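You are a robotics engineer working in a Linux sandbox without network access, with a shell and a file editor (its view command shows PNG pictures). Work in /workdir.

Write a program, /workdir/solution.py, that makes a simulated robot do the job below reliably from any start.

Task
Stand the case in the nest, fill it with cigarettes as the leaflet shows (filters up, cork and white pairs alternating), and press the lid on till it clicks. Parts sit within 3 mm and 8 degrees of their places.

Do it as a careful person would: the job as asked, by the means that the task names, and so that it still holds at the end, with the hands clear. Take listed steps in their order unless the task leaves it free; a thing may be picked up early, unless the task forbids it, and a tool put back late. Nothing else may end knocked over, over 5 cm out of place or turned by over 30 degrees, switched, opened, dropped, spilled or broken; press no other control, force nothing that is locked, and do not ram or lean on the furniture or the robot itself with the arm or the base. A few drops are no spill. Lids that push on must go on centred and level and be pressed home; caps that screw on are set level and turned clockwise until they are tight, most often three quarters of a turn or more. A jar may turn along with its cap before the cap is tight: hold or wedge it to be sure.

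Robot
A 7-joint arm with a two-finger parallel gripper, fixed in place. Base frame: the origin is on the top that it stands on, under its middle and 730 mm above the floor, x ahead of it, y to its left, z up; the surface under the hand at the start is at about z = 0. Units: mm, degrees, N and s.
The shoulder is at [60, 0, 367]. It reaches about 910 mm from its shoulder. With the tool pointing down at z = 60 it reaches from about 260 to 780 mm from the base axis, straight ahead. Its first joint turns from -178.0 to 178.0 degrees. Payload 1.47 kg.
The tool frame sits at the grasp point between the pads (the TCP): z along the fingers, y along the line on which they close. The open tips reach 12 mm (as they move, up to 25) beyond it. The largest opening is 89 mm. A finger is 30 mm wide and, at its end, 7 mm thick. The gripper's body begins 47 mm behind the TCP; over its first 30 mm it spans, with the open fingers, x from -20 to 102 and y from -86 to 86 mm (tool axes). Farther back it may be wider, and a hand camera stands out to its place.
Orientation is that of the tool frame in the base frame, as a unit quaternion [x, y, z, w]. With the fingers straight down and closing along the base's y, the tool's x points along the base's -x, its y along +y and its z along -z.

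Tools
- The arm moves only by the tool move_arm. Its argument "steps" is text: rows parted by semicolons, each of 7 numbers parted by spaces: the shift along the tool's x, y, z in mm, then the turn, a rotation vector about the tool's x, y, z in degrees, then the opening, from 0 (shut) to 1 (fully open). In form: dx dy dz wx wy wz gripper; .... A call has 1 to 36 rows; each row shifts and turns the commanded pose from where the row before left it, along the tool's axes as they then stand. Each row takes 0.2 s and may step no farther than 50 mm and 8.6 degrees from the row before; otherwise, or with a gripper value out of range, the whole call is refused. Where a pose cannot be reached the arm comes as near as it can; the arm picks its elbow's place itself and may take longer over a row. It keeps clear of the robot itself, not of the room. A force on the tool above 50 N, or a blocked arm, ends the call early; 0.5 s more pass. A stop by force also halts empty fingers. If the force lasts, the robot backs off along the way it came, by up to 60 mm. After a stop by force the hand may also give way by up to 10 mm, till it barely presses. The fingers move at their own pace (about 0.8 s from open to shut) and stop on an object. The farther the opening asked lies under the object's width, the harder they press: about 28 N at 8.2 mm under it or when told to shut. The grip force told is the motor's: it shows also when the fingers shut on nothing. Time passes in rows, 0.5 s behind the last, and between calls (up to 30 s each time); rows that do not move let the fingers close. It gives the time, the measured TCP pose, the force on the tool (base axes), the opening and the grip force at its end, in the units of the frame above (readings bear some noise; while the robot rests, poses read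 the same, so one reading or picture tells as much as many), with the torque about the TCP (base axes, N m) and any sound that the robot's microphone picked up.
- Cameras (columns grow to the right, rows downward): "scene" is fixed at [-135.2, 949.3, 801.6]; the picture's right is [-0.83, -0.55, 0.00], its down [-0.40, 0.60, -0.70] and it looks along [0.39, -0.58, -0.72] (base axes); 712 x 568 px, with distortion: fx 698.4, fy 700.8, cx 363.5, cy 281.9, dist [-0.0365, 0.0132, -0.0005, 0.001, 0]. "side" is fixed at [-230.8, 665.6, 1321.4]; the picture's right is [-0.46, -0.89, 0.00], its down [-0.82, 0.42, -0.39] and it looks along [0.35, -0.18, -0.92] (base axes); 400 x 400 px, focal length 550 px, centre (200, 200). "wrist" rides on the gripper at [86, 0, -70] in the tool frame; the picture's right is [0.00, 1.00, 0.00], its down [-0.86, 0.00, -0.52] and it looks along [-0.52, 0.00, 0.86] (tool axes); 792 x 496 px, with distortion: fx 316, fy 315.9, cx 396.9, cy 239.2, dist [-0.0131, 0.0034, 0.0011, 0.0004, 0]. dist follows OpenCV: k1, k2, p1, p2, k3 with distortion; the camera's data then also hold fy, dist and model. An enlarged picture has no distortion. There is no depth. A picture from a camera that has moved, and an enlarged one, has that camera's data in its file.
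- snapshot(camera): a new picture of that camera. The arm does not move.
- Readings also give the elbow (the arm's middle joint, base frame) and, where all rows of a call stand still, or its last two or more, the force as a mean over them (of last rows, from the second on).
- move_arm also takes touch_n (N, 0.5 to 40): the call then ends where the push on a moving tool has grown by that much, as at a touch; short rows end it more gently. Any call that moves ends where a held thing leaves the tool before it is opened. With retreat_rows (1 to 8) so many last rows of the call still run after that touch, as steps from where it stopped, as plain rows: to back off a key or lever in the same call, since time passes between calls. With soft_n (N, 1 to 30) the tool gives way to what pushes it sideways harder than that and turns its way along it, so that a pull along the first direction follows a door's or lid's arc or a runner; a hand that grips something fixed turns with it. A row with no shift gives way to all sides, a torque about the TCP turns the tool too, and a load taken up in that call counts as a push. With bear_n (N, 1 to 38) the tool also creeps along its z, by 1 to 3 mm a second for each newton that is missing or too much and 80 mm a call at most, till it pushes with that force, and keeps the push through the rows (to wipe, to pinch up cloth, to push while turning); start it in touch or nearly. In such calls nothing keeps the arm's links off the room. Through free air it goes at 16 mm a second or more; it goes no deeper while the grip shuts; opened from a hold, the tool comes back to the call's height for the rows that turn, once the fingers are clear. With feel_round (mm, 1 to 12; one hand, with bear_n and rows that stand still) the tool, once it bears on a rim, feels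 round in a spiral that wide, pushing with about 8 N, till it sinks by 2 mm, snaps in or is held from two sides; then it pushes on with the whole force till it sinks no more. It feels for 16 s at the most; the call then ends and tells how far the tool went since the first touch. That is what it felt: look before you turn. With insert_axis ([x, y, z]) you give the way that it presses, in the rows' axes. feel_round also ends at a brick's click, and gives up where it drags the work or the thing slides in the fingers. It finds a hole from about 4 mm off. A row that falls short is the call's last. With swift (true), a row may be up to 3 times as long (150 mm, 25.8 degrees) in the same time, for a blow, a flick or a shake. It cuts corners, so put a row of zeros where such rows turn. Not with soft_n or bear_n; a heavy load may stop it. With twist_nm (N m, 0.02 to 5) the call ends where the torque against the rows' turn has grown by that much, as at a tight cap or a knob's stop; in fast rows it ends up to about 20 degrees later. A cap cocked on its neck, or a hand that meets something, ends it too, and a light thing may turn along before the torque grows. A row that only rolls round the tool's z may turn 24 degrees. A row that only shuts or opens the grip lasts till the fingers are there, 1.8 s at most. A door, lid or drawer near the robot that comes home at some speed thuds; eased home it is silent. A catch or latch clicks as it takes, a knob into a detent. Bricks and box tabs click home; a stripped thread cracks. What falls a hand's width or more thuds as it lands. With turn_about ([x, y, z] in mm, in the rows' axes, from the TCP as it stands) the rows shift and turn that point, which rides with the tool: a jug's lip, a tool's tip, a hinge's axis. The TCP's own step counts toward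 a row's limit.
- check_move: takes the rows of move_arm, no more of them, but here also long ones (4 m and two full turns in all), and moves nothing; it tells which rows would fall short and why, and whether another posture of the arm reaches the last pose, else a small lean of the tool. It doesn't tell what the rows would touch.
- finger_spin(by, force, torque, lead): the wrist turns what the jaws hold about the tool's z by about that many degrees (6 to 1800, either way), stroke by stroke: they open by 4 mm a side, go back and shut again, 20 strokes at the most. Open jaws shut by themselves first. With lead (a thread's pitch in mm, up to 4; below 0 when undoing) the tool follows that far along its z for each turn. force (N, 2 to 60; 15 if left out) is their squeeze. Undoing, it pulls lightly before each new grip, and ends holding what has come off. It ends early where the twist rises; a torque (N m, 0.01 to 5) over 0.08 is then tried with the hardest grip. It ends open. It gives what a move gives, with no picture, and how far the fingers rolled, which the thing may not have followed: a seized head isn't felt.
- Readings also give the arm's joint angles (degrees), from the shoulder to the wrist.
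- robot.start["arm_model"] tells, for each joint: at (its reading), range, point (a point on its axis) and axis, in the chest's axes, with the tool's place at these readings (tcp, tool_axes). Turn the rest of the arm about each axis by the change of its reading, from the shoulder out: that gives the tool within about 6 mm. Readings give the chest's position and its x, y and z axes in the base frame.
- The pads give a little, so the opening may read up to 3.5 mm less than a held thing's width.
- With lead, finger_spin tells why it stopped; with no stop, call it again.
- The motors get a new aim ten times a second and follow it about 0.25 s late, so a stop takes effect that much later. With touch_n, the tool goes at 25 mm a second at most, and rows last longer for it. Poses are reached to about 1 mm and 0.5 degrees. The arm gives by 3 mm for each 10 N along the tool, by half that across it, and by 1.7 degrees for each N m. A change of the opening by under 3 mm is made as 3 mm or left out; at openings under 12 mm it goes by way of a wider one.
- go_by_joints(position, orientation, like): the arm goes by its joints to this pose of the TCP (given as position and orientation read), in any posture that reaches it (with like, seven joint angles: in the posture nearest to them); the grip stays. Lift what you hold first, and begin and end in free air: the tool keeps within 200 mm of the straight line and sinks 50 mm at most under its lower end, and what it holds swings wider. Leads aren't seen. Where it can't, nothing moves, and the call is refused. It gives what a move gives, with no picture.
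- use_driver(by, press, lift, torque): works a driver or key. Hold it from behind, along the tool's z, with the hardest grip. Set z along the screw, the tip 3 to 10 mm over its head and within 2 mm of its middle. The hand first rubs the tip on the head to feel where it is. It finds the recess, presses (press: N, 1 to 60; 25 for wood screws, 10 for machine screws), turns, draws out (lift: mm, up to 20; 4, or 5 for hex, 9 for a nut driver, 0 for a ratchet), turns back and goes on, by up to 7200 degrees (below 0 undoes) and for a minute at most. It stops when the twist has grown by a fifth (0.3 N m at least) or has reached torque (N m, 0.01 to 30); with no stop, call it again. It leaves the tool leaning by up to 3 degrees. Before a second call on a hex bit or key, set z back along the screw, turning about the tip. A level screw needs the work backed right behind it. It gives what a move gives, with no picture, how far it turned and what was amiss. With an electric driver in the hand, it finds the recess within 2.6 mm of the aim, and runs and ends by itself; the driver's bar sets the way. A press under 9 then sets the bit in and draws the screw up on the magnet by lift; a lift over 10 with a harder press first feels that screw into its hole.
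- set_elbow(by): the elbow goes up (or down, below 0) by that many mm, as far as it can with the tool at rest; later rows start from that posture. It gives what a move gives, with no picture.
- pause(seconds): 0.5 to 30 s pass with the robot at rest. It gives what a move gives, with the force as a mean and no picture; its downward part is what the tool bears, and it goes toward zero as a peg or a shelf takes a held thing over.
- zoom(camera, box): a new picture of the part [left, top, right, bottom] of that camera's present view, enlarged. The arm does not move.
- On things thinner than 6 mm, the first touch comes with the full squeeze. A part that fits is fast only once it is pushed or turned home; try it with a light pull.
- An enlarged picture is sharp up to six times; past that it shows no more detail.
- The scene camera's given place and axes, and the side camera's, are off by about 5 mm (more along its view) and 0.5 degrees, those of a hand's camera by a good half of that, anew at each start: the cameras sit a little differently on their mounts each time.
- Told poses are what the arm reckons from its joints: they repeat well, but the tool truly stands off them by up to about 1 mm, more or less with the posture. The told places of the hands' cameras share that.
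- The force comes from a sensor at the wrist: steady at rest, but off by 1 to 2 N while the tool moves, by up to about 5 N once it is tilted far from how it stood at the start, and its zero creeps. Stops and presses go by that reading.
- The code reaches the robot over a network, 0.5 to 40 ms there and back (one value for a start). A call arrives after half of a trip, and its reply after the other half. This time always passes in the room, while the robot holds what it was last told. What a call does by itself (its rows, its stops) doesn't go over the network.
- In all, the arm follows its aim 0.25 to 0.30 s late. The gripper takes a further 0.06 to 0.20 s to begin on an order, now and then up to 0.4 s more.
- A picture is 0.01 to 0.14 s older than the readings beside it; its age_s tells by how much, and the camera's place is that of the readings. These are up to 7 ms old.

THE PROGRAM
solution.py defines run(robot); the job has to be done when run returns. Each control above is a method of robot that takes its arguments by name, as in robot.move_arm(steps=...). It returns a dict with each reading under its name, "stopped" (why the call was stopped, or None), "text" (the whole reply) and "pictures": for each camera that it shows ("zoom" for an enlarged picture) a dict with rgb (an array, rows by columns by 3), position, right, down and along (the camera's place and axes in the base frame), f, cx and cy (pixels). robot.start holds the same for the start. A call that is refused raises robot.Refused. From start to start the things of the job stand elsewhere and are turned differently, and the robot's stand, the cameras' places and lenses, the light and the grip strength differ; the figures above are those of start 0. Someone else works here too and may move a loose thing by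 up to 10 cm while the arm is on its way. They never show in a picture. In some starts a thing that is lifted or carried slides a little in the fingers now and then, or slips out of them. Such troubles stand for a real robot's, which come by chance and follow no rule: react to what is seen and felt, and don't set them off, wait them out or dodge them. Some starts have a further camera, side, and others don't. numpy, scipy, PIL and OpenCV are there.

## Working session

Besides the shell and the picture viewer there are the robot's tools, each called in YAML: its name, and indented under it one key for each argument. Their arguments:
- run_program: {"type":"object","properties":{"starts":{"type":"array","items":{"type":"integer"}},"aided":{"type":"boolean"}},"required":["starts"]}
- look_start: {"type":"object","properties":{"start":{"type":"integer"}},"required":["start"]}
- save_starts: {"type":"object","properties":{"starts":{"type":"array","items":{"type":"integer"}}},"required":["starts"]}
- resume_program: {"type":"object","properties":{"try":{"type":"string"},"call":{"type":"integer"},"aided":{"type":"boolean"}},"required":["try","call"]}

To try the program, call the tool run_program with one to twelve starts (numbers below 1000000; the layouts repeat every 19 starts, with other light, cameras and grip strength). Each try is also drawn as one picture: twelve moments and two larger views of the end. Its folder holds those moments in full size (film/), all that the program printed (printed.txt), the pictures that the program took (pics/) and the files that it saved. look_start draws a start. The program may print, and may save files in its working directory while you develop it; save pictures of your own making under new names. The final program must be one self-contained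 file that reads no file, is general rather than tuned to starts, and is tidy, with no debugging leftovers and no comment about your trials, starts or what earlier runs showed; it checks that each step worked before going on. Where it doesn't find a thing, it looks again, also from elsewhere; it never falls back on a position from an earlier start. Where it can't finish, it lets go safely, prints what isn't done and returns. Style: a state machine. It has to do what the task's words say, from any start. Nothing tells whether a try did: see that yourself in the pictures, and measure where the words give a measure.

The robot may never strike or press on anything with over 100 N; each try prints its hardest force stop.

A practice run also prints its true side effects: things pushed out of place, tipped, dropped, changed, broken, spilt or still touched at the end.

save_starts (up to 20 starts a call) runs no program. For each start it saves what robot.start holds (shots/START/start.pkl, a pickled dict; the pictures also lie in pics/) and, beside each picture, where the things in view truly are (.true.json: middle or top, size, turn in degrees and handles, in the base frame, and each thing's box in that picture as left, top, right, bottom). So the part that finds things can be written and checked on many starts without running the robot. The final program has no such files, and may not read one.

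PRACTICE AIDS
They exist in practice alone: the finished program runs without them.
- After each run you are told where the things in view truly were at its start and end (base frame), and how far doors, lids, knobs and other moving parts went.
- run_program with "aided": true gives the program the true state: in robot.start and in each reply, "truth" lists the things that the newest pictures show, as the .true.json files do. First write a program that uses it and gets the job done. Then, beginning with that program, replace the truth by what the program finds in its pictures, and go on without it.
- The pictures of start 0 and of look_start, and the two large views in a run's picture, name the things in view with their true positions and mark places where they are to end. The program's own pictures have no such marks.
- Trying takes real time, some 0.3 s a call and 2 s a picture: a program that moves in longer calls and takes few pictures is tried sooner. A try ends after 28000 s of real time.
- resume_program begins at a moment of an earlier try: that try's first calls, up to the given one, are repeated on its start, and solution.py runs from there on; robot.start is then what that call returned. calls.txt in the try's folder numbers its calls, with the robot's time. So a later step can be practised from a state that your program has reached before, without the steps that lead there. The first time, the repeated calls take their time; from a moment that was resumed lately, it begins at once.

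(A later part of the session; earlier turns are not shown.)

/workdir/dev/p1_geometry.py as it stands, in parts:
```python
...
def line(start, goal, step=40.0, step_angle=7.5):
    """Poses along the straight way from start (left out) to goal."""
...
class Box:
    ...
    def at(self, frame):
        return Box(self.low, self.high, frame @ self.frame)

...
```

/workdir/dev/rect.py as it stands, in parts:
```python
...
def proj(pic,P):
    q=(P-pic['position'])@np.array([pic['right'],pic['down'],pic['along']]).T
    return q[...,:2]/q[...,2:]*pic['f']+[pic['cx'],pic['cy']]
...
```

run_program:
  starts: [10,11,12,13,14,15,16,17,18]
  aided: true

```text
start 10: the program ran to its end; ended at 36 s after 24 calls; force stops 0; side effects: none; picture: runs/010_start10/film.png
truly, at the start (base frame, mm): packing nest middle [521.0, 146.0, 18.0], turned 45.0 degrees; cigarette case middle [432.0, -18.0, 36.0], turned 47.0 degrees; cork-tipped cigarette middle [658.0, 394.0, 61.0], turned 38.0 degrees; cork-tipped cigarette middle [614.0, 360.0, 61.0], turned 38.0 degrees; cork-tipped cigarette middle [571.0, 327.0, 61.0], turned 38.0 degrees; cork-tipped cigarette middle [707.0, 331.0, 61.0], turned 38.0 degrees; cork-tipped cigarette middle [663.0, 297.0, 61.0], turned 38.0 degrees; cork-tipped cigarette middle [620.0, 263.0, 61.0], turned 38.0 degrees; white-tipped cigarette middle [406.0, 45.0, 61.0], turned 41.0 degrees; white-tipped cigarette middle [369.0, 12.0, 61.0], turned 41.0 degrees; white-tipped cigarette middle [331.0, -21.0, 61.0], turned 41.0 degrees; white-tipped cigarette middle [294.0, -54.0, 61.0], turned 41.0 degrees; case lid middle [314.0, 141.0, 26.0], turned 130.0 degrees; cork tip stand middle [639.0, 329.0, 23.0], turned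 -142.0 degrees; white tip stand middle [324.0, 25.0, 23.0], turned -139.0 degrees; case leaflet middle [671.0, -9.0, 133.0], turned -135.0 degrees
truly, at the end (base frame, mm): packing nest middle [521.0, 146.0, 18.0], turned 45.0 degrees; cigarette case middle [432.0, -18.0, 36.0], turned 47.0 degrees; cork-tipped cigarette middle [658.0, 394.0, 61.0], turned 38.0 degrees; cork-tipped cigarette middle [614.0, 360.0, 61.0], turned 38.0 degrees; cork-tipped cigarette middle [571.0, 327.0, 61.0], turned 38.0 degrees; cork-tipped cigarette middle [707.0, 331.0, 61.0], turned 38.0 degrees; cork-tipped cigarette middle [663.0, 297.0, 61.0], turned 38.0 degrees; cork-tipped cigarette middle [620.0, 263.0, 61.0], turned 38.0 degrees; white-tipped cigarette middle [406.0, 45.0, 61.0], turned 41.0 degrees; white-tipped cigarette middle [369.0, 12.0, 61.0], turned 41.0 degrees; white-tipped cigarette middle [331.0, -21.0, 61.0], turned 41.0 degrees; white-tipped cigarette middle [294.0, -54.0, 61.0], turned 41.0 degrees; case lid middle [314.0, 141.0, 26.0], turned 130.0 degrees; cork tip stand middle [639.0, 329.0, 23.0], turned -142.0 degrees; case leaflet middle [671.0, -9.0, 133.0], turned -135.0 degrees; muslin middle [815.0, 514.0, 22.0], its own corners [[846.0, 535.0, 1.0], [909.0, 466.0, 20.0], [770.0, 559.0, 42.0], [731.0, 620.0, 5.0]], 20% lying open

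start 11: the program ran to its end; ended at 36 s after 24 calls; force stops 0; side effects: none; picture: runs/010_start11/film.png
truly, at the start (base frame, mm): packing nest middle [508.0, 178.0, 18.0], turned -48.0 degrees; cigarette case middle [326.0, 78.0, 47.0], turned -148.0 degrees; cork-tipped cigarette middle [665.0, 420.0, 61.0], turned 47.0 degrees; cork-tipped cigarette middle [628.0, 379.0, 61.0], turned 47.0 degrees; cork-tipped cigarette middle [591.0, 339.0, 61.0], turned 47.0 degrees; cork-tipped cigarette middle [724.0, 365.0, 61.0], turned 47.0 degrees; cork-tipped cigarette middle [687.0, 325.0, 61.0], turned 47.0 degrees; cork-tipped cigarette middle [650.0, 285.0, 61.0], turned 47.0 degrees; white-tipped cigarette middle [404.0, 46.0, 61.0], turned 48.0 degrees; white-tipped cigarette middle [371.0, 9.0, 61.0], turned 48.0 degrees; white-tipped cigarette middle [337.0, -28.0, 61.0], turned 48.0 degrees; white-tipped cigarette middle [304.0, -65.0, 61.0], turned 48.0 degrees; case lid middle [398.0, -70.0, 24.0], turned 13.0 degrees; case leaflet middle [731.0, 37.0, 133.0], turned -136.0 degrees; white tip stand middle [324.0, 17.0, 23.0], turned -132.0 degrees; cork tip stand middle [658.0, 352.0, 23.0], turned -133.0 degrees
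truly, at the end (base frame, mm): packing nest middle [508.0, 178.0, 18.0], turned -48.0 degrees; cigarette case middle [326.0, 78.0, 47.0], turned -148.0 degrees; cork-tipped cigarette middle [665.0, 420.0, 61.0], turned 47.0 degrees; cork-tipped cigarette middle [628.0, 379.0, 61.0], turned 47.0 degrees; cork-tipped cigarette middle [591.0, 339.0, 61.0], turned 47.0 degrees; cork-tipped cigarette middle [724.0, 365.0, 61.0], turned 47.0 degrees; cork-tipped cigarette middle [687.0, 325.0, 61.0], turned 47.0 degrees; cork-tipped cigarette middle [650.0, 285.0, 61.0], turned 47.0 degrees; white-tipped cigarette middle [404.0, 46.0, 61.0], turned 48.0 degrees; white-tipped cigarette middle [371.0, 9.0, 61.0], turned 48.0 degrees; white-tipped cigarette middle [337.0, -28.0, 61.0], turned 48.0 degrees; white-tipped cigarette middle [304.0, -65.0, 61.0], turned 48.0 degrees; case lid middle [398.0, -70.0, 24.0], turned 13.0 degrees; cork tip stand middle [658.0, 352.0, 23.0], turned -133.0 degrees; case leaflet middle [731.0, 37.0, 133.0], turned -136.0 degrees; muslin middle [815.0, 514.0, 22.0], its own corners [[846.0, 535.0, 1.0], [909.0, 466.0, 20.0], [770.0, 559.0, 42.0], [731.0, 620.0, 5.0]], 20% lying open

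start 12: the program ran to its end; ended at 35 s after 24 calls; force stops 0; side effects: none; picture: runs/010_start12/film.png
truly, at the start (base frame, mm): packing nest middle [469.0, -264.0, 18.0], turned 59.0 degrees; cigarette case middle [168.0, -358.0, 18.0], turned -35.0 degrees; cork-tipped cigarette middle [780.0, -175.0, 61.0], turned 0.0 degrees; cork-tipped cigarette middle [725.0, -175.0, 61.0], turned 0.0 degrees; cork-tipped cigarette middle [670.0, -175.0, 61.0], turned 0.0 degrees; cork-tipped cigarette middle [780.0, -255.0, 61.0], turned 0.0 degrees; cork-tipped cigarette middle [725.0, -255.0, 61.0], turned 0.0 degrees; cork-tipped cigarette middle [670.0, -255.0, 61.0], turned 0.0 degrees; white-tipped cigarette middle [320.0, -254.0, 61.0], turned -2.0 degrees; white-tipped cigarette middle [270.0, -253.0, 61.0], turned -2.0 degrees; white-tipped cigarette middle [220.0, -252.0, 61.0], turned -2.0 degrees; white-tipped cigarette middle [170.0, -250.0, 61.0], turned -2.0 degrees; case lid middle [310.0, -316.0, 24.0], turned 165.0 degrees; cork tip stand middle [725.0, -215.0, 23.0], turned 180.0 degrees; case leaflet middle [512.0, -498.0, 133.0], turned 177.0 degrees; white tip stand middle [246.0, -212.0, 23.0], turned 178.0 degrees
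truly, at the end (base frame, mm): packing nest middle [469.0, -264.0, 18.0], turned 59.0 degrees; cigarette case middle [168.0, -358.0, 18.0], turned -35.0 degrees; cork-tipped cigarette middle [780.0, -175.0, 61.0], turned 0.0 degrees; cork-tipped cigarette middle [725.0, -175.0, 61.0], turned 0.0 degrees; cork-tipped cigarette middle [670.0, -175.0, 61.0], turned 0.0 degrees; cork-tipped cigarette middle [780.0, -255.0, 61.0], turned 0.0 degrees; cork-tipped cigarette middle [725.0, -255.0, 61.0], turned 0.0 degrees; cork-tipped cigarette middle [670.0, -255.0, 61.0], turned 0.0 degrees; white-tipped cigarette middle [320.0, -254.0, 61.0], turned -2.0 degrees; white-tipped cigarette middle [270.0, -253.0, 61.0], turned -2.0 degrees; white-tipped cigarette middle [220.0, -252.0, 61.0], turned -2.0 degrees; white-tipped cigarette middle [170.0, -250.0, 61.0], turned -2.0 degrees; case lid middle [310.0, -316.0, 24.0], turned 165.0 degrees; cork tip stand middle [725.0, -215.0, 23.0], turned 180.0 degrees; muslin middle [940.0, -213.0, 22.0], its own corners [[976.0, -220.0, 1.0], [972.0, -313.0, 20.0], [940.0, -149.0, 42.0], [956.0, -79.0, 5.0]], 20% lying open; case leaflet middle [512.0, -498.0, 133.0], turned 177.0 degrees

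start 13: the program ran to its end; ended at 34 s after 24 calls; force stops 0; side effects: none; picture: runs/010_start13/film.png
truly, at the start (base frame, mm): packing nest middle [227.0, 472.0, 18.0], turned 25.0 degrees; cigarette case middle [378.0, 184.0, 43.0], turned -12.0 degrees; cork-tipped cigarette middle [225.0, 730.0, 61.0], turned 90.0 degrees; cork-tipped cigarette middle [225.0, 675.0, 61.0], turned 90.0 degrees; cork-tipped cigarette middle [225.0, 620.0, 61.0], turned 90.0 degrees; cork-tipped cigarette middle [305.0, 730.0, 61.0], turned 90.0 degrees; cork-tipped cigarette middle [305.0, 675.0, 61.0], turned 90.0 degrees; cork-tipped cigarette middle [305.0, 620.0, 61.0], turned 90.0 degrees; white-tipped cigarette middle [301.0, 263.0, 61.0], turned 98.0 degrees; white-tipped cigarette middle [308.0, 214.0, 61.0], turned 98.0 degrees; white-tipped cigarette middle [316.0, 164.0, 61.0], turned 98.0 degrees; white-tipped cigarette middle [323.0, 115.0, 61.0], turned 98.0 degrees; case lid middle [378.0, 281.0, 23.0], turned -156.0 degrees; white tip stand middle [272.0, 183.0, 23.0], turned -82.0 degrees; filter flannel middle [375.0, -53.0, 20.0], its own corners [[363.0, -58.0, 1.0], [298.0, -140.0, 10.0], [328.0, -141.0, 41.0], [498.0, 9.0, 1.0]], 26% lying open; case leaflet middle [533.0, 523.0, 133.0], turned -91.0 degrees
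truly, at the end (base frame, mm): packing nest middle [227.0, 472.0, 18.0], turned 25.0 degrees; cigarette case middle [378.0, 184.0, 43.0], turned -12.0 degrees; cork-tipped cigarette middle [225.0, 730.0, 61.0], turned 90.0 degrees; cork-tipped cigarette middle [225.0, 675.0, 61.0], turned 90.0 degrees; cork-tipped cigarette middle [225.0, 620.0, 61.0], turned 90.0 degrees; cork-tipped cigarette middle [305.0, 730.0, 61.0], turned 90.0 degrees; cork-tipped cigarette middle [305.0, 675.0, 61.0], turned 90.0 degrees; cork-tipped cigarette middle [305.0, 620.0, 61.0], turned 90.0 degrees; white-tipped cigarette middle [301.0, 263.0, 61.0], turned 98.0 degrees; white-tipped cigarette middle [308.0, 214.0, 61.0], turned 98.0 degrees; white-tipped cigarette middle [316.0, 164.0, 61.0], turned 98.0 degrees; white-tipped cigarette middle [323.0, 115.0, 61.0], turned 98.0 degrees; case lid middle [378.0, 281.0, 23.0], turned -156.0 degrees; cork tip stand middle [265.0, 675.0, 23.0], turned -90.0 degrees; case leaflet middle [533.0, 523.0, 133.0], turned -91.0 degrees; muslin middle [263.0, 890.0, 22.0], its own corners [[270.0, 926.0, 1.0], [364.0, 922.0, 20.0], [199.0, 890.0, 42.0], [129.0, 906.0, 5.0]], 20% lying open

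start 14: the program ran to its end; ended at 34 s after 24 calls; force stops 0; side effects: none; picture: runs/010_start14/film.png
truly, at the start (base frame, mm): packing nest middle [315.0, 407.0, 18.0], turned 54.0 degrees; cigarette case middle [372.0, 188.0, 43.0], turned 161.0 degrees; cork-tipped cigarette middle [225.0, 730.0, 61.0], turned 90.0 degrees; cork-tipped cigarette middle [225.0, 675.0, 61.0], turned 90.0 degrees; cork-tipped cigarette middle [225.0, 620.0, 61.0], turned 90.0 degrees; cork-tipped cigarette middle [305.0, 730.0, 61.0], turned 90.0 degrees; cork-tipped cigarette middle [305.0, 675.0, 61.0], turned 90.0 degrees; cork-tipped cigarette middle [305.0, 620.0, 61.0], turned 90.0 degrees; white-tipped cigarette middle [305.0, 275.0, 61.0], turned 90.0 degrees; white-tipped cigarette middle [305.0, 225.0, 61.0], turned 90.0 degrees; white-tipped cigarette middle [305.0, 175.0, 61.0], turned 90.0 degrees; white-tipped cigarette middle [305.0, 125.0, 61.0], turned 90.0 degrees; case lid middle [240.0, 252.0, 29.0], turned 149.0 degrees; white tip stand middle [265.0, 200.0, 23.0], turned -90.0 degrees; filter flannel middle [375.0, -53.0, 20.0], its own corners [[363.0, -58.0, 1.0], [298.0, -140.0, 10.0], [328.0, -141.0, 41.0], [498.0, 9.0, 1.0]], 26% lying open
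truly, at the end (base frame, mm): packing nest middle [315.0, 407.0, 18.0], turned 54.0 degrees; cigarette case middle [372.0, 188.0, 43.0], turned 161.0 degrees; cork-tipped cigarette middle [225.0, 730.0, 61.0], turned 90.0 degrees; cork-tipped cigarette middle [225.0, 675.0, 61.0], turned 90.0 degrees; cork-tipped cigarette middle [225.0, 620.0, 61.0], turned 90.0 degrees; cork-tipped cigarette middle [305.0, 730.0, 61.0], turned 90.0 degrees; cork-tipped cigarette middle [305.0, 675.0, 61.0], turned 90.0 degrees; cork-tipped cigarette middle [305.0, 620.0, 61.0], turned 90.0 degrees; white-tipped cigarette middle [305.0, 275.0, 61.0], turned 90.0 degrees; white-tipped cigarette middle [305.0, 225.0, 61.0], turned 90.0 degrees; white-tipped cigarette middle [305.0, 175.0, 61.0], turned 90.0 degrees; white-tipped cigarette middle [305.0, 125.0, 61.0], turned 90.0 degrees; case lid middle [240.0, 252.0, 29.0], turned 149.0 degrees; cork tip stand middle [265.0, 675.0, 23.0], turned -90.0 degrees; muslin middle [263.0, 890.0, 22.0], its own corners [[270.0, 926.0, 1.0], [364.0, 922.0, 20.0], [199.0, 890.0, 42.0], [129.0, 906.0, 5.0]], 20% lying open; case leaflet middle [559.0, 463.0, 133.0], turned -92.0 degrees

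start 15: the program ran to its end; ended at 28 s after 20 calls; force stops 0; side effects: none; picture: runs/010_start15/film.png
truly, at the start (base frame, mm): packing nest middle [256.0, 391.0, 18.0], turned -74.0 degrees; cigarette case middle [167.0, 690.0, 36.0], turned 79.0 degrees; cork-tipped cigarette middle [333.0, 127.0, 61.0], turned -88.0 degrees; cork-tipped cigarette middle [331.0, 182.0, 61.0], turned -88.0 degrees; cork-tipped cigarette middle [329.0, 237.0, 61.0], turned -88.0 degrees; cork-tipped cigarette middle [253.0, 125.0, 61.0], turned -88.0 degrees; cork-tipped cigarette middle [251.0, 180.0, 61.0], turned -88.0 degrees; cork-tipped cigarette middle [249.0, 235.0, 61.0], turned -88.0 degrees; white-tipped cigarette middle [245.0, 575.0, 61.0], turned -90.0 degrees; white-tipped cigarette middle [245.0, 625.0, 61.0], turned -90.0 degrees; white-tipped cigarette middle [245.0, 675.0, 61.0], turned -90.0 degrees; white-tipped cigarette middle [245.0, 725.0, 61.0], turned -90.0 degrees; case lid middle [306.0, 719.0, 29.0], turned 155.0 degrees; case leaflet middle [-7.0, 446.0, 133.0], turned 88.0 degrees; white tip stand middle [285.0, 650.0, 23.0], turned 90.0 degrees; cork tip stand middle [291.0, 181.0, 23.0], turned 92.0 degrees
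truly, at the end (base frame, mm): packing nest middle [256.0, 391.0, 18.0], turned -74.0 degrees; cigarette case middle [167.0, 690.0, 36.0], turned 79.0 degrees; cork-tipped cigarette middle [333.0, 127.0, 61.0], turned -88.0 degrees; cork-tipped cigarette middle [331.0, 182.0, 61.0], turned -88.0 degrees; cork-tipped cigarette middle [329.0, 237.0, 61.0], turned -88.0 degrees; cork-tipped cigarette middle [253.0, 125.0, 61.0], turned -88.0 degrees; cork-tipped cigarette middle [251.0, 180.0, 61.0], turned -88.0 degrees; cork-tipped cigarette middle [249.0, 235.0, 61.0], turned -88.0 degrees; white-tipped cigarette middle [245.0, 575.0, 61.0], turned -90.0 degrees; white-tipped cigarette middle [245.0, 625.0, 61.0], turned -90.0 degrees; white-tipped cigarette middle [245.0, 675.0, 61.0], turned -90.0 degrees; white-tipped cigarette middle [245.0, 725.0, 61.0], turned -90.0 degrees; case lid middle [306.0, 719.0, 29.0], turned 155.0 degrees; cork tip stand middle [291.0, 181.0, 23.0], turned 92.0 degrees; muslin middle [287.0, -40.0, 22.0], its own corners [[280.0, -76.0, 1.0], [187.0, -72.0, 20.0], [351.0, -40.0, 42.0], [421.0, -56.0, 5.0]], 20% lying open; case leaflet middle [-7.0, 446.0, 133.0], turned 88.0 degrees

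start 16: the program ran to its end; ended at 34 s after 24 calls; force stops 0; side effects: none; picture: runs/010_start16/film.png
truly, at the start (base frame, mm): packing nest middle [516.0, 153.0, 18.0], turned -6.0 degrees; cigarette case middle [335.0, -203.0, 42.0], turned 109.0 degrees; cork-tipped cigarette middle [675.0, 357.0, 61.0], turned 45.0 degrees; cork-tipped cigarette middle [636.0, 318.0, 61.0], turned 45.0 degrees; cork-tipped cigarette middle [597.0, 279.0, 61.0], turned 45.0 degrees; cork-tipped cigarette middle [732.0, 301.0, 61.0], turned 45.0 degrees; cork-tipped cigarette middle [693.0, 262.0, 61.0], turned 45.0 degrees; cork-tipped cigarette middle [654.0, 223.0, 61.0], turned 45.0 degrees; white-tipped cigarette middle [410.0, -21.0, 61.0], turned 45.0 degrees; white-tipped cigarette middle [375.0, -56.0, 61.0], turned 45.0 degrees; white-tipped cigarette middle [339.0, -92.0, 61.0], turned 45.0 degrees; white-tipped cigarette middle [304.0, -127.0, 61.0], turned 45.0 degrees; case lid middle [478.0, -60.0, 24.0], turned -13.0 degrees; white tip stand middle [329.0, -46.0, 23.0], turned -135.0 degrees; case leaflet middle [744.0, -32.0, 133.0], turned -133.0 degrees; cork tip stand middle [665.0, 290.0, 23.0], turned -135.0 degrees
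truly, at the end (base frame, mm): packing nest middle [516.0, 153.0, 18.0], turned -6.0 degrees; cigarette case middle [335.0, -203.0, 42.0], turned 109.0 degrees; cork-tipped cigarette middle [675.0, 357.0, 61.0], turned 45.0 degrees; cork-tipped cigarette middle [636.0, 318.0, 61.0], turned 45.0 degrees; cork-tipped cigarette middle [597.0, 279.0, 61.0], turned 45.0 degrees; cork-tipped cigarette middle [732.0, 301.0, 61.0], turned 45.0 degrees; cork-tipped cigarette middle [693.0, 262.0, 61.0], turned 45.0 degrees; cork-tipped cigarette middle [654.0, 223.0, 61.0], turned 45.0 degrees; white-tipped cigarette middle [410.0, -21.0, 61.0], turned 45.0 degrees; white-tipped cigarette middle [375.0, -56.0, 61.0], turned 45.0 degrees; white-tipped cigarette middle [339.0, -92.0, 61.0], turned 45.0 degrees; white-tipped cigarette middle [304.0, -127.0, 61.0], turned 45.0 degrees; case lid middle [478.0, -60.0, 24.0], turned -13.0 degrees; cork tip stand middle [665.0, 290.0, 23.0], turned -135.0 degrees; muslin middle [815.0, 443.0, 22.0], its own corners [[846.0, 464.0, 1.0], [909.0, 395.0, 20.0], [770.0, 489.0, 42.0], [731.0, 550.0, 5.0]], 20% lying open; case leaflet middle [744.0, -32.0, 133.0], turned -133.0 degrees

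start 17: the program ran to its end; ended at 19 s after 16 calls; force stops 0; side effects: none; picture: runs/010_start17/film.png
truly, at the start (base frame, mm): packing nest middle [254.0, 407.0, 18.0], turned 85.0 degrees; cigarette case middle [363.0, 738.0, 41.0], turned 8.0 degrees; cork-tipped cigarette middle [325.0, 120.0, 61.0], turned -90.0 degrees; cork-tipped cigarette middle [325.0, 175.0, 61.0], turned -90.0 degrees; cork-tipped cigarette middle [325.0, 230.0, 61.0], turned -90.0 degrees; cork-tipped cigarette middle [245.0, 120.0, 61.0], turned -90.0 degrees; cork-tipped cigarette middle [245.0, 175.0, 61.0], turned -90.0 degrees; cork-tipped cigarette middle [245.0, 230.0, 61.0], turned -90.0 degrees; white-tipped cigarette middle [187.0, 599.0, 61.0], turned -96.0 degrees; white-tipped cigarette middle [192.0, 649.0, 61.0], turned -96.0 degrees; white-tipped cigarette middle [197.0, 698.0, 61.0], turned -96.0 degrees; white-tipped cigarette middle [203.0, 748.0, 61.0], turned -96.0 degrees; case lid middle [343.0, 657.0, 24.0], turned -31.0 degrees; case leaflet middle [15.0, 473.0, 133.0], turned 88.0 degrees; white tip stand middle [235.0, 669.0, 23.0], turned 84.0 degrees
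truly, at the end (base frame, mm): packing nest middle [254.0, 407.0, 18.0], turned 85.0 degrees; cigarette case middle [363.0, 738.0, 41.0], turned 8.0 degrees; cork-tipped cigarette middle [325.0, 120.0, 61.0], turned -90.0 degrees; cork-tipped cigarette middle [325.0, 175.0, 61.0], turned -90.0 degrees; cork-tipped cigarette middle [325.0, 230.0, 61.0], turned -90.0 degrees; cork-tipped cigarette middle [245.0, 120.0, 61.0], turned -90.0 degrees; cork-tipped cigarette middle [245.0, 175.0, 61.0], turned -90.0 degrees; cork-tipped cigarette middle [245.0, 230.0, 61.0], turned -90.0 degrees; white-tipped cigarette middle [187.0, 599.0, 61.0], turned -96.0 degrees; white-tipped cigarette middle [192.0, 649.0, 61.0], turned -96.0 degrees; white-tipped cigarette middle [197.0, 698.0, 61.0], turned -96.0 degrees; white-tipped cigarette middle [203.0, 748.0, 61.0], turned -96.0 degrees; case lid middle [343.0, 657.0, 24.0], turned -31.0 degrees; cork tip stand middle [285.0, 175.0, 23.0], turned 90.0 degrees; muslin middle [287.0, -40.0, 22.0], its own corners [[280.0, -76.0, 1.0], [187.0, -72.0, 20.0], [351.0, -40.0, 42.0], [421.0, -56.0, 5.0]], 20% lying open; case leaflet middle [15.0, 473.0, 133.0], turned 88.0 degrees

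start 18: the program ran to its end; ended at 21 s after 16 calls; force stops 0; side effects: none; picture: runs/010_start18/film.png
truly, at the start (base frame, mm): packing nest middle [336.0, 385.0, 18.0], turned 115.0 degrees; cigarette case middle [169.0, 716.0, 42.0], turned 161.0 degrees; cork-tipped cigarette middle [325.0, 120.0, 61.0], turned -90.0 degrees; cork-tipped cigarette middle [325.0, 175.0, 61.0], turned -90.0 degrees; cork-tipped cigarette middle [325.0, 230.0, 61.0], turned -90.0 degrees; cork-tipped cigarette middle [245.0, 120.0, 61.0], turned -90.0 degrees; cork-tipped cigarette middle [245.0, 175.0, 61.0], turned -90.0 degrees; cork-tipped cigarette middle [245.0, 230.0, 61.0], turned -90.0 degrees; white-tipped cigarette middle [244.0, 602.0, 61.0], turned -90.0 degrees; white-tipped cigarette middle [244.0, 652.0, 61.0], turned -90.0 degrees; white-tipped cigarette middle [245.0, 702.0, 61.0], turned -90.0 degrees; white-tipped cigarette middle [245.0, 752.0, 61.0], turned -90.0 degrees; case lid middle [385.0, 699.0, 25.0], turned -136.0 degrees; case leaflet middle [20.0, 521.0, 133.0], turned 90.0 degrees
truly, at the end (base frame, mm): packing nest middle [336.0, 385.0, 18.0], turned 115.0 degrees; cigarette case middle [169.0, 716.0, 42.0], turned 161.0 degrees; cork-tipped cigarette middle [325.0, 120.0, 61.0], turned -90.0 degrees; cork-tipped cigarette middle [325.0, 175.0, 61.0], turned -90.0 degrees; cork-tipped cigarette middle [325.0, 230.0, 61.0], turned -90.0 degrees; cork-tipped cigarette middle [245.0, 120.0, 61.0], turned -90.0 degrees; cork-tipped cigarette middle [245.0, 175.0, 61.0], turned -90.0 degrees; cork-tipped cigarette middle [245.0, 230.0, 61.0], turned -90.0 degrees; white-tipped cigarette middle [244.0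, 602.0, 61.0], turned -90.0 degrees; white-tipped cigarette middle [244.0, 652.0, 61.0], turned -90.0 degrees; white-tipped cigarette middle [245.0, 702.0, 61.0], turned -90.0 degrees; white-tipped cigarette middle [245.0, 752.0, 61.0], turned -90.0 degrees; case lid middle [385.0, 699.0, 25.0], turned -136.0 degrees; cork tip stand middle [285.0, 175.0, 23.0], turned 90.0 degrees; muslin middle [287.0, -40.0, 22.0], its own corners [[280.0, -76.0, 1.0], [187.0, -72.0, 20.0], [351.0, -40.0, 42.0], [421.0, -56.0, 5.0]], 20% lying open
```

```bash
cd /workdir/dev
cat > ld.py <<'E'
import pickle,glob
def load(s):
    f=[f for f in sorted(glob.glob(f'/workdir/runs/0[01]*_start{s}/data.pkl')) if f.split('/')[3][:3] in('008','009','010')][-1]
    d=pickle.load(open(f,'rb'))
    return [x for x in d if 'pic' in x], d[-1]['truth']
E
cat > /tmp/c.py <<'E'
import sys; sys.path.insert(0,'/workdir/dev')
import numpy as np,cv2
from ld import load
from rect import proj
from xlib import rotv
np.set_printoptions(linewidth=200,precision=2,suppress=True)
def col(pic,P):
    uv=proj(pic,np.array(P,float)).round().astype(int); H,W=pic['rgb'].shape[:2]
    ok=(uv[:,0]>=0)&(uv[:,0]<W)&(uv[:,1]>=0)&(uv[:,1]<H)
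    return pic['rgb'][uv[ok,1],uv[ok,0]].astype(float)+1
def ch(c): l=np.log(c); return np.c_[l[:,0]-l[:,1],l[:,2]-l[:,1],l[:,1]]
pts=[]
for s in range(19):
    d,t=load(s); out=[]
    for x in d:
        if x['tag'] in('survey','scene','nest','case','lid'):
            c=ch(x['pic']['rgb'].reshape(-1,3)[::7].astype(float)+1); g=c[(c[:,0]<-.12)&(c[:,1]<.03)]
            m=np.median(g,0); out.append((x['tag'],m))
            if x['tag'] in('case','lid','nest') or (x['tag']=='survey' and len(out)==2):
                im=cv2.GaussianBlur(x['pic']['rgb'],(0,0),1).reshape(-1,3)[::23]; pts.append(np.c_[ch(im+1.)-m,im,np.full(len(im),x['tag']=='survey')])
    if s%2==0: print(s,out[1][1],out[3][1],'exp',np.array([np.exp(o[1][2]) for o in out]).round())
P=np.vstack(pts); ims=[]
for k in(0,1):
  for mode in (0,1):
    Q=P[P[:,6]==k]; Q=Q[np.random.permutation(len(Q))]
    u=((Q[:,0]+.7)*280).astype(int); v=((1.4-Q[:,1])*230).astype(int) if mode==0 else ((1.0-Q[:,2])*160).astype(int)
    if mode: u=((Q[:,1]+.9)*200).astype(int)
    ok=(u>=0)&(u<460)&(v>=0)&(v<540); cnt=np.zeros((540,460)); np.add.at(cnt,(v[ok],u[ok]),1)
    im=np.full((540,460,3),255,np.uint8); im[v[ok],u[ok]]=Q[ok,3:6]; im[cnt<2]=255
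    for a in np.arange(-1,1.5,.2):
        uu=int((a+.7)*280) if mode==0 else int((a+.9)*200); vv=int((1.4-a)*230) if mode==0 else int((1-a)*160)
        cv2.putText(im,'%.1f'%a,(uu-10,535),0,.35,(255,0,0)); cv2.line(im,(uu,515),(uu,524),(255,0,0)); cv2.putText(im,'%.1f-'%a,(0,vv+4),0,.35,(255,0,0))
    ims.append(im)
cv2.imwrite('/tmp/m.png',np.hstack(ims)[:,:,::-1])
E
python3 /tmp/c.py
```

```text
0 [-0.18 -0.14  4.8 ] [-0.22 -0.17  4.68] exp [117. 121. 112. 108. 110. 101. 115.  93.  99. 116.]
2 [-0.21 -0.08  4.88] [-0.21 -0.14  4.74] exp [124. 131. 126. 114. 137. 125. 127. 119. 113. 124.]
4 [-0.22 -0.06  4.63] [-0.24 -0.09  4.54] exp [101. 103.  97.  94. 107. 106.  87.  85.  97. 105.]
6 [-0.16 -0.12  4.8 ] [-0.21 -0.12  4.66] exp [110. 121. 118. 106. 121. 117. 123. 122. 117. 129.]
8 [-0.21 -0.08  4.96] [-0.26 -0.11  4.61] exp [128. 142. 143. 100. 133. 135. 122. 130. 129. 117.]
10 [-0.23 -0.15  4.8 ] [-0.17 -0.16  4.93] exp [129. 122. 131. 139. 133. 128. 125. 118. 136. 136.]
12 [-0.15 -0.19  4.74] [-0.18 -0.18  4.73] exp [121. 114. 119. 113. 122. 122. 112. 108.  94. 110.]
14 [-0.17 -0.15  4.78] [-0.2  -0.16  4.75] exp [116. 119. 116. 116. 137. 124. 115. 120. 135. 124.]
16 [-0.22 -0.13  4.83] [-0.23 -0.14  4.8 ] exp [141. 125. 115. 121. 145. 137. 121. 127. 128. 120.]
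18 [-0.16 -0.19  4.92] [-0.18 -0.19  4.96] exp [141. 137. 136. 142. 135. 132.]
```

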